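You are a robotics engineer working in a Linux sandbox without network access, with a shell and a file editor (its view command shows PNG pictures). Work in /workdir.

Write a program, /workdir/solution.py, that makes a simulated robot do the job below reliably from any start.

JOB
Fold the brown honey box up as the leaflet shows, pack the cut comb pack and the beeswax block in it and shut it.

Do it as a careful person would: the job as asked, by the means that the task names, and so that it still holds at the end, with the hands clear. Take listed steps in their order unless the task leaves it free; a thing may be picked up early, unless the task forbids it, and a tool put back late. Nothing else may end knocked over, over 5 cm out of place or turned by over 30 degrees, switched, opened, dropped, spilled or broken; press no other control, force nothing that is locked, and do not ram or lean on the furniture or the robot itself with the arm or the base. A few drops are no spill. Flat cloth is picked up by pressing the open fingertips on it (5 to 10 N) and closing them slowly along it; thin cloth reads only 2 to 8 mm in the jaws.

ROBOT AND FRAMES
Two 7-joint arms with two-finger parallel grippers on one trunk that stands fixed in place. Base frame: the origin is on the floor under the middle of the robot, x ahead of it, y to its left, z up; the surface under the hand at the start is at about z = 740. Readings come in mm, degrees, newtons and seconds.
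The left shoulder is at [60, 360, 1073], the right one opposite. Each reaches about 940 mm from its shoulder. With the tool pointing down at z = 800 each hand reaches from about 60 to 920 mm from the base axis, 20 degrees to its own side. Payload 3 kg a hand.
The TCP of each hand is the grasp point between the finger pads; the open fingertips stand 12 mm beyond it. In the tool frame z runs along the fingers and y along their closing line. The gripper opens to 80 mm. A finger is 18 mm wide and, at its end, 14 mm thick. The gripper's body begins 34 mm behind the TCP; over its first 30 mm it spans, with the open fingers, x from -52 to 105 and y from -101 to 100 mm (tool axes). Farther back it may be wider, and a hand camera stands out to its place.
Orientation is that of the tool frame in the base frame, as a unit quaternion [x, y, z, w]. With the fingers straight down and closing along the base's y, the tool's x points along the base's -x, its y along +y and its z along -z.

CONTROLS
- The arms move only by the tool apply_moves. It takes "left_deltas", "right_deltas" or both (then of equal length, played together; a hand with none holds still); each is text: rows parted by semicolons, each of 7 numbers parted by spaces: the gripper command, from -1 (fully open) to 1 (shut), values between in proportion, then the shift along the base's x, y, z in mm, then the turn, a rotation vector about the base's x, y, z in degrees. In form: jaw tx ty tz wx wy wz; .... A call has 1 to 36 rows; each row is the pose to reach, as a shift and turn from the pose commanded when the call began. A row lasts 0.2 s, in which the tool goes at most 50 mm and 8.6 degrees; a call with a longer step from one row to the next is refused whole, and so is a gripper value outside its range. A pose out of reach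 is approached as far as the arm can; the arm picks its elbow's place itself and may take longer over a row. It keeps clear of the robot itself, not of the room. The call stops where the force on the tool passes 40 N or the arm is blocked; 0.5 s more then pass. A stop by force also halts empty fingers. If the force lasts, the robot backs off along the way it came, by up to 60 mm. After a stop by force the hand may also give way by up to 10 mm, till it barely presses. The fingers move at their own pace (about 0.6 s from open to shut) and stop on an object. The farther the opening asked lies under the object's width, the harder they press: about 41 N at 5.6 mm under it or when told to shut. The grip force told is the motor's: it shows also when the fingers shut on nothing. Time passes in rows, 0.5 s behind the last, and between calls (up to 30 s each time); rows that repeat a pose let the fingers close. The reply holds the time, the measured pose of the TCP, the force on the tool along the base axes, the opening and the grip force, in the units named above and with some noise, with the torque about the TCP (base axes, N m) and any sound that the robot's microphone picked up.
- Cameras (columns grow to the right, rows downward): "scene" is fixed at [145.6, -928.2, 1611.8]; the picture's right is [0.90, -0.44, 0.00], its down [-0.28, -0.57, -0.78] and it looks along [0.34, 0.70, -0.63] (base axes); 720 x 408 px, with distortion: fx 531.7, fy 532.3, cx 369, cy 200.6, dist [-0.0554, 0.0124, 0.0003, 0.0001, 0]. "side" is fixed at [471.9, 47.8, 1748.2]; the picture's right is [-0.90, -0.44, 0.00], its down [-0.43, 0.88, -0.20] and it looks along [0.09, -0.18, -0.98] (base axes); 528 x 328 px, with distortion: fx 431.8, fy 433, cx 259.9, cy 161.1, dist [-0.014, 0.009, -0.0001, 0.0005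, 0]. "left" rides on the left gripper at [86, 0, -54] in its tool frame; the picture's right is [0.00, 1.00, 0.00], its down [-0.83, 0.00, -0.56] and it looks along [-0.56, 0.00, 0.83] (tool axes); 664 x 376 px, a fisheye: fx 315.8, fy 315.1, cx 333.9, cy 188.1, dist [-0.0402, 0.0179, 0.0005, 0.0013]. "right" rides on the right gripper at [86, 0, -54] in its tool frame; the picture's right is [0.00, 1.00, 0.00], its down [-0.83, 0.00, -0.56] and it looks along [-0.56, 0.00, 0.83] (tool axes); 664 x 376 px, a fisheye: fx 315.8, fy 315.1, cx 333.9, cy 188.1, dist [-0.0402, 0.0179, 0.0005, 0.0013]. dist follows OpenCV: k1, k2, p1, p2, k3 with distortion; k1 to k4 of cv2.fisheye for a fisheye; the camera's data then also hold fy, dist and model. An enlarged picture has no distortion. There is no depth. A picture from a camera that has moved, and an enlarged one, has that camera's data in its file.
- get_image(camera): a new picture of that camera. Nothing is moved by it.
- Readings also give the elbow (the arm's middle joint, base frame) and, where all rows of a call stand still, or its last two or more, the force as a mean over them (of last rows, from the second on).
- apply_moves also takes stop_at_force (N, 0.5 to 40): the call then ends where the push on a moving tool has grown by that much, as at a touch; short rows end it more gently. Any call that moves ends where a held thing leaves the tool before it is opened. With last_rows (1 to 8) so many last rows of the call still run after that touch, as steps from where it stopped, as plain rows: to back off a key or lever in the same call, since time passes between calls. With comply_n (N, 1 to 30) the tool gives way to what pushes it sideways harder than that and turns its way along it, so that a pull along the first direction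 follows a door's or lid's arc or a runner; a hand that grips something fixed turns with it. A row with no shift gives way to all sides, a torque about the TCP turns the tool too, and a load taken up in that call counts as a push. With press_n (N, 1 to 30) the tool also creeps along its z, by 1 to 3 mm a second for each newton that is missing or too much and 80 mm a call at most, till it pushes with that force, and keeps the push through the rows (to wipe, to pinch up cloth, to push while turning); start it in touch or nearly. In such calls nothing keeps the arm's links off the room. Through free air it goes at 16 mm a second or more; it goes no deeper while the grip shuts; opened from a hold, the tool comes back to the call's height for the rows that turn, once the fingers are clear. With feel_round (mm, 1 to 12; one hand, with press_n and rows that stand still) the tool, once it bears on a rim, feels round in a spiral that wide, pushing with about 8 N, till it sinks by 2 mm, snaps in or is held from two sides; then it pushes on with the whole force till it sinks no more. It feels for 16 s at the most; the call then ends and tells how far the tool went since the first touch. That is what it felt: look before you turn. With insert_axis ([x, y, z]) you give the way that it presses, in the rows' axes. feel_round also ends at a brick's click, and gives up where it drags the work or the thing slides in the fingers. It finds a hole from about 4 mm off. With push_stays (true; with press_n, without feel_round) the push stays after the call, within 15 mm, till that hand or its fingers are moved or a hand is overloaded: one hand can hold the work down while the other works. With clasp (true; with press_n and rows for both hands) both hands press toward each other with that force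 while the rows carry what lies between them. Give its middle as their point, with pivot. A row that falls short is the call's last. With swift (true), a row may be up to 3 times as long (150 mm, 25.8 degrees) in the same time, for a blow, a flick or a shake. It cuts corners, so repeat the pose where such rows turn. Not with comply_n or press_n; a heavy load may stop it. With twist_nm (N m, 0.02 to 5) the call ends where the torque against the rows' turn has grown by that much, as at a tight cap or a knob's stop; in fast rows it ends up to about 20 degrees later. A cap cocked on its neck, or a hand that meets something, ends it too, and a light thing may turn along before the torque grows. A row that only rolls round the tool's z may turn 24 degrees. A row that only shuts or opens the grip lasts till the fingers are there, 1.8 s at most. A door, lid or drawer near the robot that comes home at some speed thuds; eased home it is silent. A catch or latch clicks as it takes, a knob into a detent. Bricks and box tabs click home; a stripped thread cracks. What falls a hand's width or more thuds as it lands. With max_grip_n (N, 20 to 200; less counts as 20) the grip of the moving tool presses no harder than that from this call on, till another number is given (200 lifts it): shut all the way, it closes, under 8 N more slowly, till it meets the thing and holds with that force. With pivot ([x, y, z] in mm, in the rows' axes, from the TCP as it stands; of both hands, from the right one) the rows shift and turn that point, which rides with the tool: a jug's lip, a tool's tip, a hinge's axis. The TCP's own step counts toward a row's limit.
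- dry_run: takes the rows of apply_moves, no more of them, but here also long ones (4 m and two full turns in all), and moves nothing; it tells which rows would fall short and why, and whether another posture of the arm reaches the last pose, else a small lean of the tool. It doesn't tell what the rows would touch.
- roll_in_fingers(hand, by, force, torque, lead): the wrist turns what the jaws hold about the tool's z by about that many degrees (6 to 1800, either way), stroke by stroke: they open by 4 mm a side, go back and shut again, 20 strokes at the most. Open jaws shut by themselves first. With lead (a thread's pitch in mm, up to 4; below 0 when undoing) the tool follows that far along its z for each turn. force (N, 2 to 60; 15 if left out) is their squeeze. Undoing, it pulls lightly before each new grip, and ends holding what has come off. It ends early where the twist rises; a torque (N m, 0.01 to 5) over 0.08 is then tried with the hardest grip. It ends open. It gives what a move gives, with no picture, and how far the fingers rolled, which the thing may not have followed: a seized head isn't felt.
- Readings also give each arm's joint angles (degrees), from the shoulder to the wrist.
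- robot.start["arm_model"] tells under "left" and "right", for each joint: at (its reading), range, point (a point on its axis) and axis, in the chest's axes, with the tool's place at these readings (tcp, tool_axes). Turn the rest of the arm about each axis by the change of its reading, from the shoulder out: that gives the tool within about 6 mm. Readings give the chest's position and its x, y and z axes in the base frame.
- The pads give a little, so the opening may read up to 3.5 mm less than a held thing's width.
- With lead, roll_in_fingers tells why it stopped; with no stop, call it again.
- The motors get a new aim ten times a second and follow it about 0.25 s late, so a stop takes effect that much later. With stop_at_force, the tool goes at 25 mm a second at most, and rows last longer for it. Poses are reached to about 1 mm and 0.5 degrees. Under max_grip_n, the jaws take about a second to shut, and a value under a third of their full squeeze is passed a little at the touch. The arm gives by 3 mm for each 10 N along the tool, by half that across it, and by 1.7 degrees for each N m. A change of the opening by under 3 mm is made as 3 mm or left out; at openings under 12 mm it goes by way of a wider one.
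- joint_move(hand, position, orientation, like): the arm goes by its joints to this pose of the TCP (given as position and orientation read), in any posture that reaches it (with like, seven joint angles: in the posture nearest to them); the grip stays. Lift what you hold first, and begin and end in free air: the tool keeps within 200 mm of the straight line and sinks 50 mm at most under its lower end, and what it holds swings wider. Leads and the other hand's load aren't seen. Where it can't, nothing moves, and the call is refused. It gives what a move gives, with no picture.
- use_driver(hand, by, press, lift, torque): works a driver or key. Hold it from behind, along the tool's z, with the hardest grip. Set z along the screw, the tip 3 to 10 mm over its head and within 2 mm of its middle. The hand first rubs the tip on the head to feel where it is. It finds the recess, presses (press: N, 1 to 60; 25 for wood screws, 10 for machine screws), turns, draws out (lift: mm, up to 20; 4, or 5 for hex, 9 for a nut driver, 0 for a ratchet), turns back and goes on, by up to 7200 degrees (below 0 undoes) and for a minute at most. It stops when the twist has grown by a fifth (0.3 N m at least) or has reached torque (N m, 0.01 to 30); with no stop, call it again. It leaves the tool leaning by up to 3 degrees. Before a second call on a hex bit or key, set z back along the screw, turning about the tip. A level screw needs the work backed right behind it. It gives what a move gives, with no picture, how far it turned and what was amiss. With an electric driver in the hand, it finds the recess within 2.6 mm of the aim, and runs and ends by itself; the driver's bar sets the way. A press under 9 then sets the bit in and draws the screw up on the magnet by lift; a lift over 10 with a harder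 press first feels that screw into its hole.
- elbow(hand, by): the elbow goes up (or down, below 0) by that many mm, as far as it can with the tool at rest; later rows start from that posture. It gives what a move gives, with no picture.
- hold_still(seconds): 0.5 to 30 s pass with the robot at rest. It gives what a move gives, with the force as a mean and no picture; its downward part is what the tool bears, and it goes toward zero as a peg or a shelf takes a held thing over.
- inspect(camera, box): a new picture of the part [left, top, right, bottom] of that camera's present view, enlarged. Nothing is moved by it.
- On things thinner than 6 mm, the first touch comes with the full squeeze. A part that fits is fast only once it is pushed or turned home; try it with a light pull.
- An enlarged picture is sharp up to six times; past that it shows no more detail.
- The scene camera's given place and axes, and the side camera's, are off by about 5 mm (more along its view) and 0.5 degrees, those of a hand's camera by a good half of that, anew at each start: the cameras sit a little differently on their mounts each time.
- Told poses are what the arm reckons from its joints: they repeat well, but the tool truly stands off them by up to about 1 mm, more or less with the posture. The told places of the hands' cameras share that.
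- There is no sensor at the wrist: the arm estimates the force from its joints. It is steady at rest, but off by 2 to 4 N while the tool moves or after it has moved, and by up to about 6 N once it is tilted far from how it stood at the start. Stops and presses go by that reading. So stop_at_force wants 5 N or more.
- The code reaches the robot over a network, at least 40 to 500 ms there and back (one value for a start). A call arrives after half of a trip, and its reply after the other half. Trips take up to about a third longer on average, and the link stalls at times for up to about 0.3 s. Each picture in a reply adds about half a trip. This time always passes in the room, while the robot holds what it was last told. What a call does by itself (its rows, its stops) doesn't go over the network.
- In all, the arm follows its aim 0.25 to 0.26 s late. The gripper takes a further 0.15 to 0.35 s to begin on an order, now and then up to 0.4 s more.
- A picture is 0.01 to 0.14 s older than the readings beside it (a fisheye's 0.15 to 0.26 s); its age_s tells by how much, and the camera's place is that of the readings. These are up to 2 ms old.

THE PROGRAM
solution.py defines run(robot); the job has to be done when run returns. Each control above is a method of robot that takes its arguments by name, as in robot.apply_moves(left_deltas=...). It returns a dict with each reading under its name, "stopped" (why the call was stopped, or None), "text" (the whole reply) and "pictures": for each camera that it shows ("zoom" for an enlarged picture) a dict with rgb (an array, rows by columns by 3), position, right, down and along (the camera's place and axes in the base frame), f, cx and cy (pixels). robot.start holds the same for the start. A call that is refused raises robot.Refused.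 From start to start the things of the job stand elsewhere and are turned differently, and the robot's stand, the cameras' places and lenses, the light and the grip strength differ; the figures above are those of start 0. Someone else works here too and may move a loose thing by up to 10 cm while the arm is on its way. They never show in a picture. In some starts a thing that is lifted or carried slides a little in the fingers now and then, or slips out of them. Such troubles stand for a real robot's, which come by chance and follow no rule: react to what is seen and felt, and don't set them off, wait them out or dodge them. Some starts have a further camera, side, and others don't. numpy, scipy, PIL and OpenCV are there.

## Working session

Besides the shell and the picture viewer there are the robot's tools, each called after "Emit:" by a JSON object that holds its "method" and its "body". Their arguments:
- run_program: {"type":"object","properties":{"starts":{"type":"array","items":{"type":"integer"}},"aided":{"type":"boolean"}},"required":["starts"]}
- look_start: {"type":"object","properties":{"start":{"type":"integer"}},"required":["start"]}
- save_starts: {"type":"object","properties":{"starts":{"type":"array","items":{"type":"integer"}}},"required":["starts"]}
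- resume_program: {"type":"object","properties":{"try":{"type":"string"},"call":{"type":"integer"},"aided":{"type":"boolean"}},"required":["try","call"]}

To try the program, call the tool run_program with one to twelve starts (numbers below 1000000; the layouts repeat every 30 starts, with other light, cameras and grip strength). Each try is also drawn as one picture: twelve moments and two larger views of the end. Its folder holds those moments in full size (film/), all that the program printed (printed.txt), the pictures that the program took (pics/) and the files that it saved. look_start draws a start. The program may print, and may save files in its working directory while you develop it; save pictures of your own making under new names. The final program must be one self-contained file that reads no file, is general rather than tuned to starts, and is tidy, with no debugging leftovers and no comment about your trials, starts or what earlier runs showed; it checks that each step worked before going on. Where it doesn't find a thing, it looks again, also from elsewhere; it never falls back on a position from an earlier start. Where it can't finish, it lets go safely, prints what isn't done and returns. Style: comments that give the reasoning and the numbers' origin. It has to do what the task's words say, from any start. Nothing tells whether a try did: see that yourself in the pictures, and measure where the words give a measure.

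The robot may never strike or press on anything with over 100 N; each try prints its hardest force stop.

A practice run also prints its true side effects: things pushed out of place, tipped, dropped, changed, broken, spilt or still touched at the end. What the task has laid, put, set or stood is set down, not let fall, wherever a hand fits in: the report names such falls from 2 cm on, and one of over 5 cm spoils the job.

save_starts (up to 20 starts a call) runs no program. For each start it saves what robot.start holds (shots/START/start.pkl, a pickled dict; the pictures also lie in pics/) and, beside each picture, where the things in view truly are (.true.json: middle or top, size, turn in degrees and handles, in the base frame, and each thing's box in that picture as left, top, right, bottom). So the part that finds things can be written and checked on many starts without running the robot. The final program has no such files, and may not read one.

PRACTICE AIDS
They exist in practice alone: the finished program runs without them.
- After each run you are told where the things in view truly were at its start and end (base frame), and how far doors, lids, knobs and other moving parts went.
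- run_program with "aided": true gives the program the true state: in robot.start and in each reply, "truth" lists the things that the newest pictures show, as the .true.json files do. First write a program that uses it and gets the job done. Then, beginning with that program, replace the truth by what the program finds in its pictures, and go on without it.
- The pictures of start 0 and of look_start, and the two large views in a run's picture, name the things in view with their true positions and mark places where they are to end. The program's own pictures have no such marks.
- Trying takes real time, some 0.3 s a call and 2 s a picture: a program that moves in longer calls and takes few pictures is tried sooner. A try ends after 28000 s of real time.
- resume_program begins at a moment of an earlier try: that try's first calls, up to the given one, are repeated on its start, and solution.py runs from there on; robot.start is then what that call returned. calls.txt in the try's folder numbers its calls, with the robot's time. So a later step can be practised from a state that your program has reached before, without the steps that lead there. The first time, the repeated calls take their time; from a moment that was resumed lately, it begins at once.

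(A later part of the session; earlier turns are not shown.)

```bash
cd /workdir && diff -r src src_076 && echo "src == src_076"; for r in 106 110; do echo "== $r"; n=$(grep -n "left the tool" runs/076_start$r/log.txt | grep -E "carry" | head -1 | cut -d: -f1); sed -n "$((n-3)),$((n+22))p" runs/076_start$r/log.txt | cut -c1-200; done
```

```text
src == src_076
== 106
566 1338.4 grasp:714 box 541 -45 741 y0.0 t0 R(104.9 -355.0 25.0)(25.2 -355.0 25.2) g79.7 f0.1 F(2 2 0) 
567 1340.7 grasp:715 box 541 -45 741 y0.0 t0 R(104.8 -354.7 8.7)(25.1 -354.8 8.9) g79.7 f0.0 F(3 1 1) 
568 1342.5 grasp:716 box 541 -45 741 y0.0 t0 R(88.8 -354.6 9.0)(41.4 -354.7 9.0) g47.4 f19.0 F(3 1 1) 
569 1345.0 carry:728 box 541 -45 741 y0.0 t0 R(37.4 -160.8 21.3)(13.8 -160.8 21.3) g23.7 f0.1 F(2 -0 1) STOP stopped in row 9 (right hand): the held thing left the tool; the commanded pose is now the
570 1348.9 draw_out:657 box 541 -45 741 y0.0 t0 R(49.6 -160.3 92.1)(1.0 -160.1 91.9) g48.6 f0.1 F(0 3 -0) 
571 1350.0 draw_out:659 box 541 -45 741 y0.0 t0 R(49.8 -160.9 171.2)(1.2 -160.7 171.0) g48.6 f0.1 F(3 -0 1) 
572 1352.4 rest:541 box 541 -45 741 y0.0 t0 R(-97.3 -405.1 229.8)(-145.9 -404.9 229.6) g48.6 f0.1 F(2 0 2) [ -3 -24 -12 157 -6 46 -99] [ 21 -29 -36 157 -22 49 -87]
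573 1354.1 rest:548 box 541 -45 741 y0.0 t0 joint_move [ -3 -24 -12 157 -6 46 -99] [ -5 -24 -10 158  -5  46 -100]
574 1357.4 view:532 box 541 -45 741 y0.0 t0 R(41.2 31.0 165.0)(-38.5 31.6 165.1) g79.7 f0.1 F(3 1 -0) 
575 1357.4 view:534 box 541 -45 741 y0.0 t0 get_image 
    SEE 542.2 -45.4 y-0.2 err(1.2 -0.4 -0.2) fw=90/89 wt=85/87 iw=92/92 bw=43/43 lf=70/73 rs=90/90 rfe=84/90 rbe=89/90 rlw=89/89 ls=90/89 lfe=86/90 lbe=87/90 llw=97/96 ag 0.95 0.95 True
    FIND comb pack (array([507., -42.]), 88) err [ 2. -1.] -2.0
    FIND wax block None
576 1361.0 overview:555 box 541 -45 741 y0.0 t0 L(-81.0 344.4 300.2)(-1.0 344.5 300.1) g80.0 f0.1 F(-2 1 1) R(-1.0 -254.5 300.3)(-80.7 -254.6 299.9) g79.7 f0.1 F(2 2 1) 
577 1361.0 view:534 box 541 -45 741 y0.0 t0 get_image 
578 1361.0 view:534 box 541 -45 741 y0.0 t0 get_image 
    FIND wax block (array([ 598. , -268.4]), 92) err [ 2.  -0.4] 1.0
579 1363.6 rest:541 box 541 -45 741 y0.0 t0 L(-161.2 495.4 229.7)(-81.2 495.2 229.7) g80.0 f0.1 F(0 1 0) R(-81.5 -405.0 230.4)(-161.2 -404.7 230.2) g79.7 f0.0 F(4 2 1) [ -2 -24 -13 157 -7 46 -99] [ -4
580 1366.4 view:532 box 541 -45 741 y0.0 t0 R(96.4 -221.7 28.6)(16.8 -224.4 28.4) g79.7 f0.1 F(1 1 1) 
581 1366.4 view:534 box 541 -45 741 y0.0 t0 get_image 
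    FIND wax block (array([ 597., -269.]), 90) err [ 1. -1.] -1.0
582 1367.8 grasp:714 box 541 -45 741 y0.0 t0 R(95.8 -223.4 24.5)(16.1 -223.4 24.3) g79.7 f0.0 F(1 0 2) 
583 1370.0 grasp:715 box 541 -45 741 y0.0 t0 R(96.4 -223.5 9.3)(16.7 -223.5 9.1) g79.7 f0.1 F(2 0 3) 
584 1371.9 grasp:716 box 541 -45 741 y0.0 t0 R(80.0 -223.6 9.1)(32.6 -223.7 9.1) g47.4 f19.3 F(2 0 3) 
585 1373.6 carry:728 box 541 -45 741 y0.0 t0 R(44.9 -150.9 21.2)(-2.5 -150.9 21.2) g47.4 f19.3 F(2 0 1) 
586 1375.9 carry:728 box 541 -45 741 y0.0 t0 R(46.0 3.5 61.3)(-1.4 3.4 61.3) g47.4 f19.1 F(2 -1 0) 
== 110
528 1209.8 grasp:714 box 487 -59 741 y4.0 t0 R(63.3 -347.1 24.3)(-16.5 -341.7 24.3) g80.0 f0.1 F(0 -2 0) 
529 1212.0 grasp:715 box 487 -59 741 y4.0 t0 R(63.2 -347.7 9.0)(-16.6 -342.1 9.0) g80.0 f0.1 F(-1 -1 3) 
530 1214.5 grasp:716 box 487 -59 741 y4.0 t0 R(47.1 -346.4 9.1)(-0.4 -343.1 8.9) g47.6 f17.1 F(-1 -1 4) 
531 1216.0 carry:728 box 487 -59 741 y4.0 t0 R(49.8 -232.9 21.5)(11.3 -230.0 21.5) g38.6 f0.0 F(2 -2 3) STOP stopped in row 6 (right hand): the held thing left the tool; the commanded pose is now the
532 1219.8 draw_out:657 box 487 -59 741 y4.0 t0 R(61.8 -233.8 91.3)(-2.0 -229.2 91.3) g64.0 f0.0 F(0 -0 -0) 
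533 1220.8 draw_out:659 box 487 -59 741 y4.0 t0 R(62.4 -233.3 171.3)(-1.4 -228.7 171.3) g64.0 f0.0 F(3 -1 -1) 
534 1223.0 rest:541 box 487 -59 741 y4.0 t0 R(-62.8 -387.5 230.1)(-126.7 -382.8 229.9) g64.0 f0.1 F(1 -0 1) [ 1 -24 -16 157 -8 47 -98] [ 19 -28 -35 157 -21 49 -88]
535 1224.5 rest:548 box 487 -59 741 y4.0 t0 joint_move [ 1 -24 -16 157 -8 47 -98] [ -5 -24 -10 158  -5  46 -100]
536 1227.7 view:532 box 487 -59 741 y4.0 t0 R(39.3 30.4 165.1)(-40.7 31.2 165.2) g80.0 f0.1 F(1 -1 0) 
537 1227.7 view:534 box 487 -59 741 y4.0 t0 get_image 
    SEE 486.3 -59.4 y3.5 err(-0.7 -0.4 -0.5) fw=90/89 wt=87/85 iw=92/94 bw=43/44 lf=74/75 rs=91/90 rfe=84/90 rbe=90/90 rlw=90/90 ls=90/89 lfe=84/90 lbe=88/90 llw=93/93 ag 0.92 0.93 True
    FIND comb pack (array([449.4, -57.6]), 94) err [0.4 0.4] 0.0
    FIND wax block None
538 1230.9 overview:555 box 487 -59 741 y4.0 t0 L(-2.0 359.4 300.3)(77.5 354.2 300.1) g79.6 f0.1 F(-1 0 1) R(35.6 -244.6 300.3)(-44.2 -239.1 300.2) g80.0 f0.0 F(1 1 3) 
539 1230.9 view:534 box 487 -59 741 y4.0 t0 get_image 
540 1230.9 view:534 box 487 -59 741 y4.0 t0 get_image 
    FIND wax block (array([ 533.4, -366. ]), 91) err [-0.6  0. ] 0.8
541 1233.2 rest:541 box 487 -59 741 y4.0 t0 L(-71.1 515.6 229.7)(8.3 510.1 229.5) g79.6 f0.0 F(-1 -1 1) R(-54.8 -387.7 230.2)(-134.7 -382.4 230.0) g80.0 f0.1 F(-0 0 1) [ 1 -24 -16 157 -9 47 -97] [ -4 
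542 1235.5 view:532 box 487 -59 741 y4.0 t0 R(64.8 -311.5 29.2)(-15.0 -306.6 29.4) g80.0 f0.0 F(-0 -1 3) 
543 1235.5 view:534 box 487 -59 741 y4.0 t0 get_image 
    FIND wax block (array([ 532. , -368.8]), 90) err [-2.  -2.8] 0.0
544 1236.6 grasp:714 box 487 -59 741 y4.0 t0 R(62.5 -315.2 24.8)(-17.3 -309.6 24.8) g80.0 f0.1 F(1 -1 2) 
545 1238.8 grasp:715 box 487 -59 741 y4.0 t0 R(63.0 -315.1 9.4)(-16.8 -309.5 9.4) g80.0 f0.0 F(0 -0 4) 
546 1241.6 grasp:716 box 487 -59 741 y4.0 t0 R(46.7 -313.8 9.5)(-0.8 -310.6 9.5) g47.6 f17.1 F(-0 -0 4) 
547 1243.6 carry:728 box 487 -59 741 y4.0 t0 R(42.5 -151.4 21.3)(-5.1 -151.1 21.1) g47.6 f16.5 F(2 -3 1) 
548 1245.8 carry:728 box 487 -59 741 y4.0 t0 R(43.8 3.0 61.2)(-3.8 3.4 61.0) g47.6 f17.0 F(-0 -2 2) 
```

View /workdir/runs/076_start130/film.png

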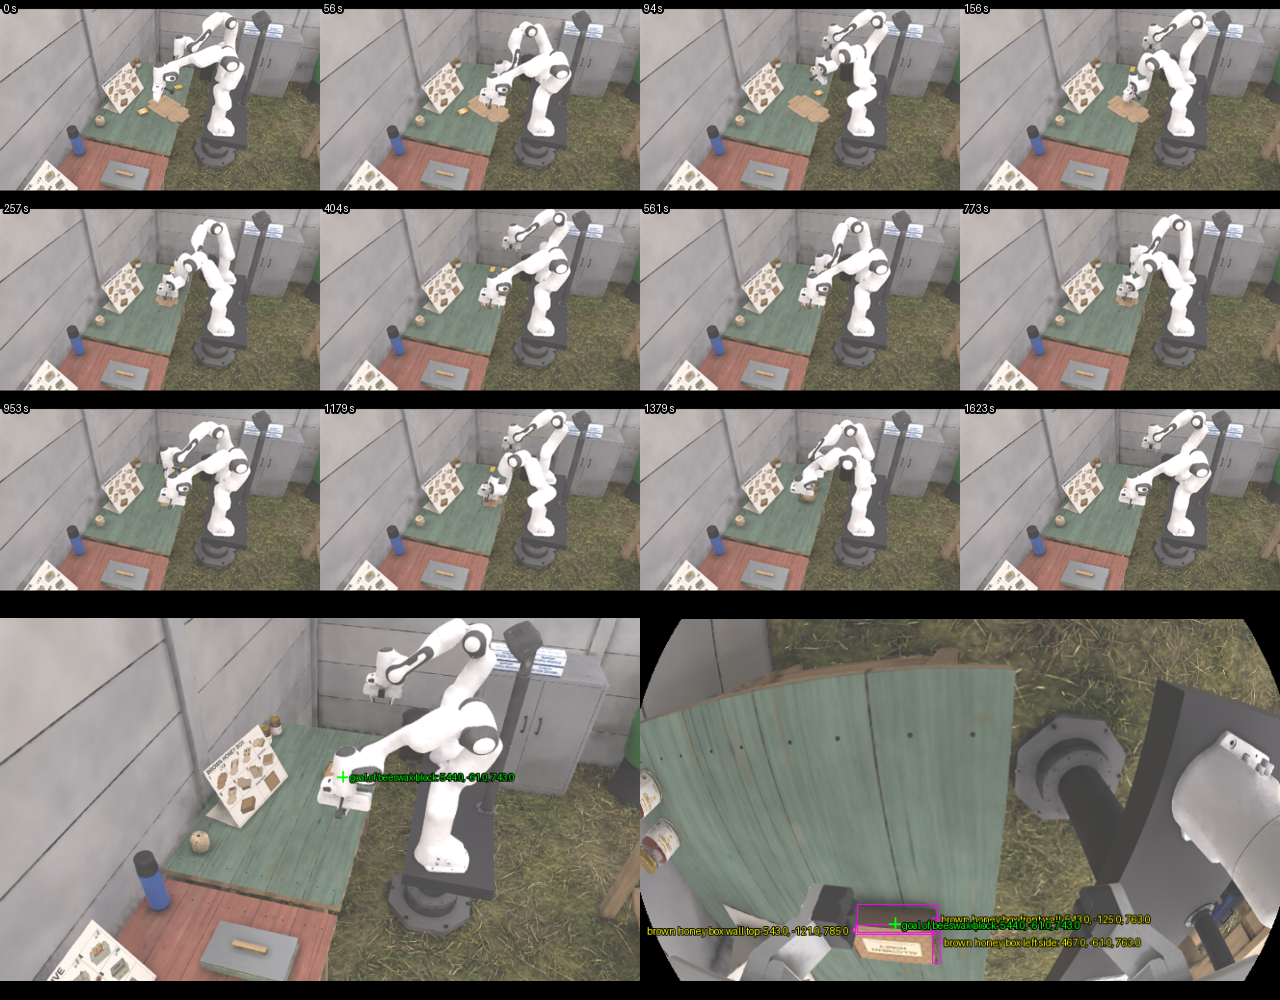

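```bash
cd /workdir && cat src/[a-e]_*.py > solution.py && python3 -m py_compile solution.py && (python3 -m pyflakes solution.py 2>/dev/null; true) && grep -n -i -E "truth|open\(|pickle|debug|start [0-9]|earlier run|trial" solution.py; awk 'length > 130' solution.py | wc -l; wc -l solution.py; md5sum solution.py
```

```text
0
1533 solution.py
ff0a81bc969331634478aa9f79bfef50  solution.py
```

Emit:
{"method": "run_program", "body": {"starts": [114,115,116,117,118,119,120,121,122,123,124,190]}}

```text
start 114: the program ran to its end; ended at 1445 s after 627 calls; force stops 1, the hardest at 40 N; side effects: none; picture: runs/077_start114/film.png
truly, at the start (base frame, mm): brown honey box middle [473.0, 143.0, 741.0], turned 107.0 degrees; cut comb pack middle [476.0, 309.0, 750.0], turned 28.0 degrees; brown honey box inside top [471.0, 143.0, 743.0], turned 107.0 degrees; beeswax block middle [470.0, -103.0, 748.0], turned 88.0 degrees; brown honey box right side middle [444.0, 237.0, 741.0], turned to 0.0 degrees (shut 90.0, open 0.0); brown honey box right front ear middle [525.0, 262.0, 741.0], turned to -0.0 degrees (shut 90.0, open 0.0); brown honey box right back ear middle [365.0, 213.0, 741.0], turned to 0.0 degrees (shut 90.0, open 0.0); brown honey box left front ear middle [583.0, 75.0, 741.0], turned to -0.0 degrees (shut 90.0, open 0.0); brown honey box left side middle [502.0, 50.0, 741.0], turned to -0.0 degrees (shut 90.0, open 0.0); brown honey box front wall middle [552.0, 168.0, 741.0], turned to -0.0 degrees (shut 90.0, open 0.0); brown honey box back wall middle [393.0, 119.0, 741.0], turned to -0.0 degrees (shut 90.0, open 0.0); brown honey box right lid wing middle [290.0, 179.0, 741.0], turned to 0.0 degrees (shut 90.0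, open 0.0); brown honey box wall top middle [576.0, 175.0, 741.0], turned to -0.0 degrees (shut 90.0, open 0.0); brown honey box left back ear middle [423.0, 25.0, 741.0], turned to 0.0 degrees (shut 90.0, open 0.0); brown honey box inner wall middle [600.0, 182.0, 741.0], turned to 0.0 degrees (shut 90.0, open 0.0); leaflet middle [819.0, 116.0, 873.0], turned -83.0 degrees
truly, at the end (base frame, mm): brown honey box middle [477.0, -81.0, 741.0], turned 0.0 degrees; cut comb pack middle [441.0, -67.0, 753.0], turned 90.0 degrees; brown honey box inside top [477.0, -79.0, 743.0], turned 0.0 degrees; beeswax block middle [500.0, -70.0, 751.0], turned 90.0 degrees; brown honey box wall top middle [477.0, -139.0, 785.0], turned to 88.7 degrees (shut 90.0, open 0.0); brown honey box left front ear middle [428.0, -139.0, 763.0], turned to 89.5 degrees (shut 90.0, open 0.0); brown honey box front wall middle [477.0, -142.0, 763.0], turned to 89.3 degrees (shut 90.0, open 0.0); brown honey box inner wall middle [477.0, -135.0, 763.0], turned to 90.3 degrees (shut 90.0, open 0.0); brown honey box lid flap middle [477.0, -131.0, 768.0], turned to 86.9 degrees (shut 90.0, open 0.0); brown honey box right front ear middle [527.0, -139.0, 763.0], turned to 89.5 degrees (shut 90.0, open 0.0); brown honey box lid middle [477.0, -73.0, 785.0], turned to 92.5 degrees (shut 90.0, open 0.0); brown honey box left side middle [400.0, -81.0, 763.0], turned to 89.5 degrees (shut 90.0, open 0.0); brown honey box left lid wing middle [406.0, -77.0, 769.0], turned to 94.8 degrees (shut 90.0, open 0.0); brown honey box right lid wing middle [550.0, -76.0, 769.0], turned to 88.4 degrees (shut 90.0, open 0.0); brown honey box right side middle [554.0, -80.0, 763.0], turned to 89.5 degrees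 (shut 90.0, open 0.0)
truly, parts that move: brown honey box right side turns from 90 (shut) to 0 (open) degrees: 0 at the start, 0 to 147 on the way, 89.5 at the end; brown honey box right front ear turns from 90 (shut) to 0 (open) degrees: -0 at the start, -24 to 142.9 on the way, 89.5 at the end; brown honey box right back ear turns from 90 (shut) to 0 (open) degrees: 0 at the start, -24.4 to 153.6 on the way, 89.5 at the end; brown honey box left front ear turns from 90 (shut) to 0 (open) degrees: -0 at the start, -36 to 150.2 on the way, 89.5 at the end; brown honey box left side turns from 90 (shut) to 0 (open) degrees: -0 at the start, -0 to 150.7 on the way, 89.5 at the end; brown honey box front wall turns from 90 (shut) to 0 (open) degrees: -0 at the start, -0.1 to 96 on the way, 89.3 at the end; brown honey box back wall turns from 90 (shut) to 0 (open) degrees: -0 at the start, -0.4 to 90.6 on the way, 87 at the end; brown honey box right lid wing turns from 90 (shut) to 0 (open) degrees: 0 at the start, 0 to 163.6 on the way, 88.4 at the end
shutting the lid: stopped in row 10 (right hand): the force on the tool passed its limit at 40 N (the readings are from after the stop); the commanded pose is now the measured one
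The box is folded, packed and shut.

start 115: the program ran to its end; ended at 1627 s after 610 calls; force stops 0; side effects: none; picture: runs/077_start115/film.png
truly, at the start (base frame, mm): brown honey box middle [587.0, -10.0, 741.0], turned -165.0 degrees; cut comb pack middle [478.0, 308.0, 750.0], turned 175.0 degrees; brown honey box inside top [587.0, -12.0, 743.0], turned -165.0 degrees; beeswax block middle [414.0, -60.0, 748.0], turned -66.0 degrees; brown honey box right lid wing middle [546.0, -191.0, 741.0], turned to 0.0 degrees (shut 90.0, open 0.0); brown honey box right back ear middle [515.0, -116.0, 741.0], turned to 0.0 degrees (shut 90.0, open 0.0); brown honey box back wall middle [609.0, -90.0, 741.0], turned to -0.0 degrees (shut 90.0, open 0.0); brown honey box lid middle [630.0, -165.0, 741.0], turned to -0.0 degrees (shut 90.0, open 0.0); brown honey box lid flap middle [649.0, -236.0, 741.0], turned to 0.0 degrees (shut 90.0, open 0.0); brown honey box right side middle [492.0, -36.0, 741.0], turned to 0.0 degrees (shut 90.0, open 0.0); brown honey box left lid wing middle [715.0, -145.0, 741.0], turned to 0.0 degrees (shut 90.0, open 0.0); brown honey box left back ear middle [703.0, -63.0, 741.0], turned to 0.0 degrees (shut 90.0, open 0.0); brown honey box left side middle [681.0, 16.0, 741.0], turned to 0.0 degrees (shut 90.0, open 0.0); brown honey box inner wall middle [551.0, 118.0, 741.0], turned to 0.0 degrees (shut 90.0, open 0.0); brown honey box right front ear middle [470.0, 46.0, 741.0], turned to -0.0 degrees (shut 90.0, open 0.0); brown honey box front wall middle [565.0, 70.0, 741.0], turned to -0.0 degrees (shut 90.0, open 0.0)
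truly, at the end (base frame, mm): brown honey box middle [509.0, -58.0, 741.0], turned 3.0 degrees; cut comb pack middle [471.0, -58.0, 753.0], turned 93.0 degrees; brown honey box inside top [509.0, -57.0, 743.0], turned 3.0 degrees; beeswax block middle [529.0, -52.0, 751.0], turned -87.0 degrees; brown honey box wall top middle [512.0, -117.0, 785.0], turned to 86.6 degrees (shut 90.0, open 0.0); brown honey box left front ear middle [462.0, -119.0, 763.0], turned to 89.5 degrees (shut 90.0, open 0.0); brown honey box front wall middle [512.0, -120.0, 763.0], turned to 89.3 degrees (shut 90.0, open 0.0); brown honey box inner wall middle [512.0, -113.0, 764.0], turned to 92.4 degrees (shut 90.0, open 0.0); brown honey box lid flap middle [511.0, -108.0, 765.0], turned to 85.7 degrees (shut 90.0, open 0.0); brown honey box right front ear middle [561.0, -114.0, 763.0], turned to 89.5 degrees (shut 90.0, open 0.0); brown honey box left side middle [432.0, -62.0, 763.0], turned to 89.6 degrees (shut 90.0, open 0.0); brown honey box left lid wing middle [438.0, -57.0, 768.0], turned to 94.0 degrees (shut 90.0, open 0.0)
truly, parts that move: brown honey box right lid wing turns from 90 (shut) to 0 (open) degrees: 0 at the start, 0 to 164 on the way, 87.9 at the end; brown honey box right back ear turns from 90 (shut) to 0 (open) degrees: 0 at the start, -25.9 to 151.3 on the way, 89.5 at the end; brown honey box back wall turns from 90 (shut) to 0 (open) degrees: -0 at the start, -0.4 to 90.7 on the way, 87.1 at the end; brown honey box lid turns from 90 (shut) to 0 (open) degrees: -0 at the start, -2.1 to 93.9 on the way, 93.9 at the end; brown honey box lid flap turns from 90 (shut) to 0 (open) degrees: 0 at the start, 0 to 126.5 on the way, 85.7 at the end; brown honey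 box right side turns from 90 (shut) to 0 (open) degrees: 0 at the start, 0 to 147.4 on the way, 89.6 at the end; brown honey box left lid wing turns from 90 (shut) to 0 (open) degrees: 0 at the start, 0 to 160.3 on the way, 94 at the end; brown honey box left back ear turns from 90 (shut) to 0 (open) degrees: 0 at the start, -30.4 to 156.4 on the way, 89.3 at the end
setting the wax block aside: stopped in row 13 (right hand): the held thing left the tool; the commanded pose is now the measured one
The box is folded, packed and shut.

start 116: the program ran to its end; ended at 1375 s after 598 calls; force stops 1, the hardest at 40 N; side effects: none; picture: runs/077_start116/film.png
truly, at the start (base frame, mm): brown honey box middle [417.0, 133.0, 741.0], turned -59.0 degrees; cut comb pack middle [407.0, 322.0, 750.0], turned -63.0 degrees; brown honey box inside top [419.0, 134.0, 743.0], turned -59.0 degrees; beeswax block middle [304.0, -71.0, 748.0], turned 151.0 degrees; brown honey box left lid wing middle [512.0, 293.0, 741.0], turned to 0.0 degrees (shut 90.0, open 0.0); brown honey box left back ear middle [437.0, 259.0, 741.0], turned to 0.0 degrees (shut 90.0, open 0.0); brown honey box lid middle [555.0, 217.0, 741.0], turned to -0.0 degrees (shut 90.0, open 0.0); brown honey box lid flap middle [618.0, 255.0, 741.0], turned to 0.0 degrees (shut 90.0, open 0.0); brown honey box left side middle [366.0, 217.0, 741.0], turned to 0.0 degrees (shut 90.0, open 0.0); brown honey box right front ear middle [395.0, 5.0, 741.0], turned to -0.0 degrees (shut 90.0, open 0.0); brown honey box back wall middle [488.0, 176.0, 741.0], turned to -0.0 degrees (shut 90.0, open 0.0); brown honey box right side middle [468.0, 49.0, 741.0], turned to 0.0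 degrees (shut 90.0, open 0.0); brown honey box wall top middle [325.0, 76.0, 741.0], turned to -0.0 degrees (shut 90.0, open 0.0); brown honey box front wall middle [346.0, 89.0, 741.0], turned to -0.0 degrees (shut 90.0, open 0.0); brown honey box inner wall middle [304.0, 64.0, 741.0], turned to 0.0 degrees (shut 90.0, open 0.0); brown honey box right back ear middle [539.0, 92.0, 741.0], turned to 0.0 degrees (shut 90.0, open 0.0)
truly, at the end (base frame, mm): brown honey box middle [476.0, -67.0, 741.0], turned -1.0 degrees; cut comb pack middle [439.0, -64.0, 753.0], turned -91.0 degrees; brown honey box inside top [476.0, -65.0, 743.0], turned -1.0 degrees; beeswax block middle [498.0, -63.0, 751.0], turned 89.0 degrees; brown honey box wall top middle [475.0, -125.0, 785.0], turned to 85.4 degrees (shut 90.0, open 0.0); brown honey box left front ear middle [426.0, -124.0, 763.0], turned to 89.5 degrees (shut 90.0, open 0.0); brown honey box front wall middle [475.0, -129.0, 763.0], turned to 89.3 degrees (shut 90.0, open 0.0); brown honey box inner wall middle [475.0, -122.0, 764.0], turned to 93.6 degrees (shut 90.0, open 0.0); brown honey box lid flap middle [475.0, -117.0, 766.0], turned to 85.9 degrees (shut 90.0, open 0.0); brown honey box right front ear middle [525.0, -126.0, 763.0], turned to 89.5 degrees (shut 90.0, open 0.0); brown honey box lid middle [477.0, -60.0, 784.0], turned to 93.6 degrees (shut 90.0, open 0.0); brown honey box left side middle [400.0, -65.0, 763.0], turned to 89.5 degrees (shut 90.0, open 0.0); brown honey box left lid wing middle [406.0, -61.0, 768.0], turned to 94.0 degrees (shut 90.0, open 0.0)
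truly, parts that move: brown honey box left lid wing turns from 90 (shut) to 0 (open) degrees: 0 at the start, 0 to 160.5 on the way, 94 at the end; brown honey box left back ear turns from 90 (shut) to 0 (open) degrees: 0 at the start, -29.9 to 155.5 on the way, 89.3 at the end; brown honey box lid turns from 90 (shut) to 0 (open) degrees: -0 at the start, -2.1 to 93.7 on the way, 93.6 at the end; brown honey box lid flap turns from 90 (shut) to 0 (open) degrees: 0 at the start, 0 to 128.9 on the way, 85.9 at the end; brown honey box left side turns from 90 (shut) to 0 (open) degrees: 0 at the start, 0 to 149 on the way, 89.5 at the end; brown honey box right front ear turns from 90 (shut) to 0 (open) degrees: -0 at the start, -27.8 to 143.3 on the way, 89.5 at the end; brown honey box back wall turns from 90 (shut) to 0 (open) degrees: -0 at the start, -0.3 to 90.6 on the way, 87.1 at the end; brown honey box right side turns from 90 (shut) to 0 (open) degrees: 0 at the start, 0 to 148.5 on the way, 89.7 at the end
locking the front wall: right hand out of reach, approached as far as the arm can: row 2 (row 2: the arm would meet the other arm; short by 5.0 mm and 0.0 degrees)
folding the right wing: stopped in row 22 (left hand): the force on the tool passed its limit at 40 N (the readings are from after the stop); the commanded pose is now the measured one
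The box is folded, packed and shut.

start 117: the program ran to its end; ended at 1386 s after 591 calls; force stops 1, the hardest at 40 N; side effects: none; picture: runs/077_start117/film.png
truly, at the start (base frame, mm): brown honey box middle [550.0, -29.0, 741.0], turned -54.0 degrees; cut comb pack middle [577.0, 223.0, 750.0], turned -73.0 degrees; brown honey box inside top [552.0, -28.0, 743.0], turned -54.0 degrees; beeswax block middle [454.0, -324.0, 748.0], turned 49.0 degrees; brown honey box left lid wing middle [632.0, 139.0, 741.0], turned to 0.0 degrees (shut 90.0, open 0.0); brown honey box left back ear middle [560.0, 99.0, 741.0], turned to 0.0 degrees (shut 90.0, open 0.0); brown honey box lid middle [681.0, 66.0, 741.0], turned to -0.0 degrees (shut 90.0, open 0.0); brown honey box lid flap middle [740.0, 109.0, 741.0], turned to 0.0 degrees (shut 90.0, open 0.0); brown honey box back wall middle [618.0, 20.0, 741.0], turned to -0.0 degrees (shut 90.0, open 0.0); brown honey box left side middle [493.0, 51.0, 741.0], turned to 0.0 degrees (shut 90.0, open 0.0); brown honey box right lid wing middle [734.0, -4.0, 741.0], turned to 0.0 degrees (shut 90.0, open 0.0); brown honey box right back ear middle [675.0, -60.0, 741.0], turned to 0.0 degrees (shut 90.0, open 0.0); brown honey box left front ear middle [424.0, 1.0, 741.0], turned to -0.0 degrees (shut 90.0, open 0.0); leaflet middle [911.0, 0.0, 873.0], turned -92.0 degrees; brown honey box front wall middle [483.0, -78.0, 741.0], turned to -0.0 degrees (shut 90.0, open 0.0); brown honey box right side middle [608.0, -108.0, 741.0], turned to 0.0 degrees (shut 90.0, open 0.0)
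truly, at the end (base frame, mm): brown honey box middle [483.0, -60.0, 741.0], turned 2.0 degrees; cut comb pack middle [445.0, -59.0, 753.0], turned -88.0 degrees; brown honey box inside top [482.0, -59.0, 743.0], turned 2.0 degrees; beeswax block middle [503.0, -54.0, 751.0], turned 92.0 degrees; brown honey box wall top middle [485.0, -119.0, 785.0], turned to 85.3 degrees (shut 90.0, open 0.0); brown honey box left front ear middle [435.0, -120.0, 763.0], turned to 89.5 degrees (shut 90.0, open 0.0); brown honey box front wall middle [485.0, -122.0, 763.0], turned to 89.3 degrees (shut 90.0, open 0.0); brown honey box inner wall middle [485.0, -115.0, 764.0], turned to 93.7 degrees (shut 90.0, open 0.0); brown honey box lid flap middle [484.0, -110.0, 767.0], turned to 86.3 degrees (shut 90.0, open 0.0); brown honey box right front ear middle [534.0, -117.0, 763.0], turned to 89.5 degrees (shut 90.0, open 0.0); brown honey box left side middle [406.0, -63.0, 763.0], turned to 89.6 degrees (shut 90.0, open 0.0); brown honey box left lid wing middle [412.0, -58.0, 768.0], turned to 94.1 degrees (shut 90.0, open 0.0); brown honey box lid middle [482.0, -53.0, 784.0], turned to 93.2 degrees (shut 90.0, open 0.0)
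truly, parts that move: brown honey box left lid wing turns from 90 (shut) to 0 (open) degrees: 0 at the start, 0 to 161.7 on the way, 94.1 at the end; brown honey box left back ear turns from 90 (shut) to 0 (open) degrees: 0 at the start, -27.8 to 158.9 on the way, 89.4 at the end; brown honey box lid turns from 90 (shut) to 0 (open) degrees: -0 at the start, -2.1 to 93.2 on the way, 93.2 at the end; brown honey box lid flap turns from 90 (shut) to 0 (open) degrees: 0 at the start, 0 to 127.2 on the way, 86.3 at the end; brown honey box back wall turns from 90 (shut) to 0 (open) degrees: -0 at the start, -0.3 to 90.7 on the way, 87.1 at the end; brown honey box left side turns from 90 (shut) to 0 (open) degrees: 0 at the start, 0 to 148.4 on the way, 89.6 at the end; brown honey box right lid wing turns from 90 (shut) to 0 (open) degrees: 0 at the start, 0 to 159.9 on the way, 89.9 at the end; brown honey box right back ear turns from 90 (shut) to 0 (open) degrees: 0 at the start, -28.1 to 151.1 on the way, 89.3 at the end
lifting the right side: stopped in row 22 (right hand): the force on the tool passed its limit at 40 N (the readings are from after the stop); the commanded pose is now the measured one
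locking the front wall: right hand out of reach, approached as far as the arm can: row 1 (row 1: the arm can't take that pose from this posture; short by 0.0 mm and 3.0 degrees)
The box is folded, packed and shut.

start 118: the program ran to its end; ended at 1411 s after 589 calls; force stops 2, the hardest at 40 N; side effects: none; picture: runs/077_start118/film.png
truly, at the start (base frame, mm): brown honey box middle [544.0, -92.0, 741.0], turned 104.0 degrees; cut comb pack middle [515.0, 209.0, 750.0], turned 146.0 degrees; brown honey box inside top [542.0, -92.0, 743.0], turned 104.0 degrees; beeswax block middle [624.0, -321.0, 748.0], turned -73.0 degrees; brown honey box right front ear middle [602.0, 24.0, 741.0], turned to -0.0 degrees (shut 90.0, open 0.0); brown honey box right side middle [520.0, 3.0, 741.0], turned to 0.0 degrees (shut 90.0, open 0.0); brown honey box left side middle [568.0, -187.0, 741.0], turned to -0.0 degrees (shut 90.0, open 0.0); brown honey box left back ear middle [488.0, -207.0, 741.0], turned to 0.0 degrees (shut 90.0, open 0.0); brown honey box left front ear middle [651.0, -166.0, 741.0], turned to -0.0 degrees (shut 90.0, open 0.0); brown honey box right back ear middle [440.0, -17.0, 741.0], turned to 0.0 degrees (shut 90.0, open 0.0); brown honey box left lid wing middle [407.0, -217.0, 741.0], turned to 0.0 degrees (shut 90.0, open 0.0); brown honey box front wall middle [625.0, -71.0, 741.0], turned to -0.0 degrees (shut 90.0, open 0.0); brown honey box wall top middle [649.0, -65.0, 741.0], turned to -0.0 degrees (shut 90.0, open 0.0); brown honey box inner wall middle [673.0, -59.0, 741.0], turned to 0.0 degrees (shut 90.0, open 0.0); brown honey box back wall middle [463.0, -112.0, 741.0], turned to -0.0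 degrees (shut 90.0, open 0.0); brown honey box right lid wing middle [363.0, -47.0, 741.0], turned to 0.0 degrees (shut 90.0, open 0.0)
truly, at the end (base frame, mm): brown honey box middle [521.0, -59.0, 741.0], turned -3.0 degrees; cut comb pack middle [485.0, -54.0, 753.0], turned 87.0 degrees; brown honey box inside top [522.0, -57.0, 743.0], turned -3.0 degrees; beeswax block middle [543.0, -56.0, 751.0], turned -93.0 degrees; brown honey box wall top middle [518.0, -118.0, 785.0], turned to 85.4 degrees (shut 90.0, open 0.0); brown honey box left front ear middle [469.0, -114.0, 763.0], turned to 89.5 degrees (shut 90.0, open 0.0); brown honey box front wall middle [518.0, -121.0, 763.0], turned to 89.3 degrees (shut 90.0, open 0.0); brown honey box inner wall middle [518.0, -114.0, 764.0], turned to 93.6 degrees (shut 90.0, open 0.0); brown honey box lid flap middle [518.0, -109.0, 767.0], turned to 86.4 degrees (shut 90.0, open 0.0); brown honey box right front ear middle [567.0, -120.0, 763.0], turned to 89.5 degrees (shut 90.0, open 0.0)
truly, parts that move: brown honey box right front ear turns from 90 (shut) to 0 (open) degrees: -0 at the start, -23.2 to 144.4 on the way, 89.5 at the end; brown honey box right side turns from 90 (shut) to 0 (open) degrees: 0 at the start, 0 to 146.7 on the way, 89.5 at the end; brown honey box left side turns from 90 (shut) to 0 (open) degrees: -0 at the start, -0 to 149.2 on the way, 89.7 at the end; brown honey box left back ear turns from 90 (shut) to 0 (open) degrees: 0 at the start, -30.7 to 158.5 on the way, 89.3 at the end; brown honey box left front ear turns from 90 (shut) to 0 (open) degrees: -0 at the start, -30.1 to 152.1 on the way, 89.5 at the end; brown honey box right back ear turns from 90 (shut) to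 0 (open) degrees: 0 at the start, -23.6 to 143.2 on the way, 89.3 at the end; brown honey box left lid wing turns from 90 (shut) to 0 (open) degrees: 0 at the start, 0 to 161.5 on the way, 93.8 at the end; brown honey box front wall turns from 90 (shut) to 0 (open) degrees: -0 at the start, -0.1 to 97.4 on the way, 89.3 at the end
lifting the left side: stopped in row 4 (right hand): the force on the tool passed its limit at 40 N (the readings are from after the stop); the commanded pose is now the measured one
lifting the right side: stopped in row 3 (right hand): the force on the tool passed its limit at 40 N (the readings are from after the stop); the commanded pose is now the measured one
The box is folded, packed and shut.

start 119: the program ran to its end; ended at 1395 s after 598 calls; force stops 0; side effects: none; picture: runs/077_start119/film.png
truly, at the start (base frame, mm): brown honey box middle [600.0, -18.0, 741.0], turned -74.0 degrees; cut comb pack middle [606.0, 234.0, 750.0], turned -32.0 degrees; brown honey box inside top [602.0, -17.0, 743.0], turned -74.0 degrees; beeswax block middle [471.0, -196.0, 748.0], turned 176.0 degrees; brown honey box right side middle [627.0, -112.0, 741.0], turned to 0.0 degrees (shut 90.0, open 0.0); brown honey box right front ear middle [544.0, -135.0, 741.0], turned to -0.0 degrees (shut 90.0, open 0.0); brown honey box left side middle [574.0, 77.0, 741.0], turned to 0.0 degrees (shut 90.0, open 0.0); brown honey box left back ear middle [653.0, 99.0, 741.0], turned to 0.0 degrees (shut 90.0, open 0.0); brown honey box right back ear middle [706.0, -90.0, 741.0], turned to 0.0 degrees (shut 90.0, open 0.0); brown honey box left front ear middle [492.0, 54.0, 741.0], turned to -0.0 degrees (shut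 90.0, open 0.0); brown honey box left lid wing middle [734.0, 111.0, 741.0], turned to 0.0 degrees (shut 90.0, open 0.0); brown honey box front wall middle [520.0, -40.0, 741.0], turned to -0.0 degrees (shut 90.0, open 0.0); brown honey box wall top middle [496.0, -47.0, 741.0], turned to -0.0 degrees (shut 90.0, open 0.0); brown honey box inner wall middle [472.0, -53.0, 741.0], turned to 0.0 degrees (shut 90.0, open 0.0); brown honey box back wall middle [680.0, 5.0, 741.0], turned to -0.0 degrees (shut 90.0, open 0.0); brown honey box right lid wing middle [782.0, -58.0, 741.0], turned to 0.0 degrees (shut 90.0, open 0.0)
truly, at the end (base frame, mm): brown honey box middle [541.0, -63.0, 741.0], turned -2.0 degrees; cut comb pack middle [503.0, -58.0, 753.0], turned -92.0 degrees; brown honey box inside top [541.0, -62.0, 743.0], turned -2.0 degrees; beeswax block middle [562.0, -59.0, 751.0], turned -92.0 degrees; brown honey box wall top middle [538.0, -122.0, 785.0], turned to 85.5 degrees (shut 90.0, open 0.0); brown honey box left front ear middle [489.0, -120.0, 763.0], turned to 89.5 degrees (shut 90.0, open 0.0); brown honey box front wall middle [538.0, -125.0, 763.0], turned to 89.3 degrees (shut 90.0, open 0.0); brown honey box inner wall middle [538.0, -118.0, 764.0], turned to 93.6 degrees (shut 90.0, open 0.0); brown honey box lid flap middle [539.0, -113.0, 768.0], turned to 86.7 degrees (shut 90.0, open 0.0); brown honey box right front ear middle [588.0, -124.0, 763.0], turned to 89.5 degrees (shut 90.0, open 0.0); brown honey box left side middle [464.0, -60.0, 763.0], turned to 89.7 degrees (shut 90.0, open 0.0)
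truly, parts that move: brown honey box right side turns from 90 (shut) to 0 (open) degrees: 0 at the start, 0 to 147.1 on the way, 89.5 at the end; brown honey box right front ear turns from 90 (shut) to 0 (open) degrees: -0 at the start, -24.5 to 145.1 on the way, 89.5 at the end; brown honey box left side turns from 90 (shut) to 0 (open) degrees: 0 at the start, 0 to 149.3 on the way, 89.7 at the end; brown honey box left back ear turns from 90 (shut) to 0 (open) degrees: 0 at the start, -31.1 to 158 on the way, 89.3 at the end; brown honey box right back ear turns from 90 (shut) to 0 (open) degrees: 0 at the start, -24.9 to 148.6 on the way, 89.3 at the end; brown honey box left front ear turns from 90 (shut) to 0 (open) degrees: -0 at the start, -30.4 to 147.3 on the way, 89.5 at the end; brown honey box left lid wing turns from 90 (shut) to 0 (open) degrees: 0 at the start, 0 to 162.5 on the way, 94.4 at the end; brown honey box front wall turns from 90 (shut) to 0 (open) degrees: -0 at the start, -0 to 95.2 on the way, 89.3 at the end
The box is folded, packed and shut.

start 120: the program ran to its end; ended at 1590 s after 608 calls; force stops 0; side effects: none; picture: runs/077_start120/film.png
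truly, at the start (base frame, mm): brown honey box middle [515.0, -39.0, 741.0], turned -77.0 degrees; cut comb pack middle [624.0, 174.0, 750.0], turned 3.0 degrees; brown honey box inside top [516.0, -38.0, 743.0], turned -77.0 degrees; beeswax block middle [462.0, -265.0, 748.0], turned 157.0 degrees; brown honey box left lid wing middle [655.0, 83.0, 741.0], turned to 0.0 degrees (shut 90.0, open 0.0); brown honey box left back ear middle [574.0, 75.0, 741.0], turned to 0.0 degrees (shut 90.0, open 0.0); brown honey box left side middle [493.0, 57.0, 741.0], turned to 0.0 degrees (shut 90.0, open 0.0); brown honey box right front ear middle [453.0, -153.0, 741.0], turned to -0.0 degrees (shut 90.0, open 0.0); brown honey box right side middle [536.0, -135.0, 741.0], turned to 0.0 degrees (shut 90.0, open 0.0); brown honey box lid middle [672.0, -3.0, 741.0], turned to -0.0 degrees (shut 90.0, open 0.0); brown honey box back wall middle [596.0, -20.0, 741.0], turned to -0.0 degrees (shut 90.0, open 0.0); brown honey box lid flap middle [743.0, 13.0, 741.0], turned to 0.0 degrees (shut 90.0, open 0.0); brown honey box left front ear middle [410.0, 38.0, 741.0], turned to -0.0 degrees (shut 90.0, open 0.0); brown honey box right back ear middle [617.0, -116.0, 741.0], turned to 0.0 degrees (shut 90.0, open 0.0); brown honey box wall top middle [409.0, -63.0, 741.0], turned to -0.0 degrees (shut 90.0, open 0.0); brown honey box front wall middle [433.0, -57.0, 741.0], turned to -0.0 degrees (shut 90.0, open 0.0)
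truly, at the end (base frame, mm): brown honey box middle [540.0, -66.0, 741.0], turned 0.0 degrees; cut comb pack middle [504.0, -61.0, 753.0], turned -90.0 degrees; brown honey box inside top [540.0, -65.0, 743.0], turned 0.0 degrees; beeswax block middle [562.0, -62.0, 751.0], turned -90.0 degrees; brown honey box left front ear middle [490.0, -125.0, 763.0], turned to 89.5 degrees (shut 90.0, open 0.0); brown honey box wall top middle [539.0, -125.0, 785.0], turned to 86.0 degrees (shut 90.0, open 0.0); brown honey box front wall middle [539.0, -128.0, 763.0], turned to 89.3 degrees (shut 90.0, open 0.0); brown honey box inner wall middle [539.0, -121.0, 764.0], turned to 93.0 degrees (shut 90.0, open 0.0); brown honey box lid flap middle [539.0, -117.0, 768.0], turned to 86.6 degrees (shut 90.0, open 0.0); brown honey box right front ear middle [589.0, -125.0, 763.0], turned to 89.5 degrees (shut 90.0, open 0.0); brown honey box left side middle [463.0, -66.0, 763.0], turned to 89.5 degrees (shut 90.0, open 0.0); brown honey box left lid wing middle [469.0, -62.0, 769.0], turned to 95.4 degrees (shut 90.0, open 0.0)
truly, parts that move: brown honey box left lid wing turns from 90 (shut) to 0 (open) degrees: 0 at the start, 0 to 162.3 on the way, 95.4 at the end; brown honey box left back ear turns from 90 (shut) to 0 (open) degrees: 0 at the start, -29.2 to 152.8 on the way, 89.3 at the end; brown honey box left side turns from 90 (shut) to 0 (open) degrees: 0 at the start, 0 to 148.8 on the way, 89.5 at the end; brown honey box right front ear turns from 90 (shut) to 0 (open) degrees: -0 at the start, -22.9 to 144.4 on the way, 89.5 at the end; brown honey box right side turns from 90 (shut) to 0 (open) degrees: 0 at the start, 0 to 146.5 on the way, 89.6 at the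 end; brown honey box lid turns from 90 (shut) to 0 (open) degrees: -0 at the start, -2.1 to 92.9 on the way, 92.8 at the end; brown honey box back wall turns from 90 (shut) to 0 (open) degrees: -0 at the start, -1.6 to 90.6 on the way, 87.1 at the end; brown honey box lid flap turns from 90 (shut) to 0 (open) degrees: 0 at the start, 0 to 128.9 on the way, 86.6 at the end
setting the comb pack aside: no grip on the comb pack
The box is folded, packed and shut.

start 121: the program ran to its end; ended at 1456 s after 594 calls; force stops 1, the hardest at 40 N; side effects: none; picture: runs/077_start121/film.png
truly, at the start (base frame, mm): brown honey box middle [507.0, 98.0, 741.0], turned -113.0 degrees; cut comb pack middle [499.0, 313.0, 750.0], turned -132.0 degrees; brown honey box inside top [508.0, 98.0, 743.0], turned -113.0 degrees; beeswax block middle [479.0, -99.0, 748.0], turned -107.0 degrees; brown honey box right side middle [468.0, 8.0, 741.0], turned to 0.0 degrees (shut 90.0, open 0.0); brown honey box right front ear middle [390.0, 43.0, 741.0], turned to -0.0 degrees (shut 90.0, open 0.0); brown honey box right back ear middle [544.0, -24.0, 741.0], turned to 0.0 degrees (shut 90.0, open 0.0); brown honey box front wall middle [430.0, 132.0, 741.0], turned to -0.0 degrees (shut 90.0, open 0.0); brown honey box wall top middle [408.0, 141.0, 741.0], turned to -0.0 degrees (shut 90.0, open 0.0); brown honey box inner wall middle [385.0, 151.0, 741.0], turned to 0.0 degrees (shut 90.0, open 0.0); brown honey box back wall middle [583.0, 65.0, 741.0], turned to -0.0 degrees (shut 90.0, open 0.0); brown honey box right lid wing middle [622.0, -47.0, 741.0], turned to 0.0 degrees (shut 90.0, open 0.0); brown honey box left front ear middle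 [468.0, 222.0, 741.0], turned to -0.0 degrees (shut 90.0, open 0.0); brown honey box lid middle [655.0, 34.0, 741.0], turned to -0.0 degrees (shut 90.0, open 0.0); brown honey box left side middle [546.0, 188.0, 741.0], turned to 0.0 degrees (shut 90.0, open 0.0); brown honey box left back ear middle [622.0, 155.0, 741.0], turned to 0.0 degrees (shut 90.0, open 0.0)
truly, at the end (base frame, mm): brown honey box middle [486.0, -66.0, 741.0], turned 0.0 degrees; cut comb pack middle [449.0, -61.0, 753.0], turned -90.0 degrees; brown honey box inside top [486.0, -64.0, 743.0], turned 0.0 degrees; beeswax block middle [508.0, -60.0, 751.0], turned -91.0 degrees; brown honey box wall top middle [486.0, -124.0, 785.0], turned to 86.2 degrees (shut 90.0, open 0.0); brown honey box left front ear middle [437.0, -124.0, 763.0], turned to 89.5 degrees (shut 90.0, open 0.0); brown honey box front wall middle [486.0, -127.0, 763.0], turned to 89.3 degrees (shut 90.0, open 0.0); brown honey box inner wall middle [486.0, -120.0, 764.0], turned to 92.8 degrees (shut 90.0, open 0.0); brown honey box lid flap middle [486.0, -116.0, 766.0], turned to 85.8 degrees (shut 90.0, open 0.0); brown honey box right front ear middle [536.0, -124.0, 763.0], turned to 89.5 degrees (shut 90.0, open 0.0); brown honey box left side middle [410.0, -65.0, 763.0], turned to 89.6 degrees (shut 90.0, open 0.0); brown honey box lid middle [486.0, -58.0, 784.0], turned to 93.6 degrees (shut 90.0, open 0.0); brown honey box left lid wing middle [416.0, -61.0, 768.0], turned to 94.7 degrees (shut 90.0, open 0.0)
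truly, parts that move: brown honey box right side turns from 90 (shut) to 0 (open) degrees: 0 at the start, 0 to 147.8 on the way, 89.5 at the end; brown honey box right front ear turns from 90 (shut) to 0 (open) degrees: -0 at the start, -26.4 to 145.4 on the way, 89.5 at the end; brown honey box right back ear turns from 90 (shut) to 0 (open) degrees: 0 at the start, -26.9 to 152.9 on the way, 89.4 at the end; brown honey box front wall turns from 90 (shut) to 0 (open) degrees: -0 at the start, -0.1 to 95.2 on the way, 89.3 at the end; brown honey box wall top turns from 90 (shut) to 0 (open) degrees: -0 at the start, -0.5 to 88.1 on the way, 86.2 at the end; brown honey box inner wall turns from 90 (shut) to 0 (open) degrees: 0 at the start, -0.2 to 120.9 on the way, 92.8 at the end; brown honey box back wall turns from 90 (shut) to 0 (open) degrees: -0 at the start, -0.3 to 90.7 on the way, 87.1 at the end; brown honey box right lid wing turns from 90 (shut) to 0 (open) degrees: 0 at the start, 0 to 156.8 on the way, 89.2 at the end
folding the right wing: stopped in row 4 (left hand): the force on the tool passed its limit at 40 N (the readings are from after the stop); the commanded pose is now the measured one
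The box is folded, packed and shut.

start 122: the program ran to its end; ended at 1359 s after 616 calls; force stops 1, the hardest at 40 N; side effects: none; picture: runs/077_start122/film.png
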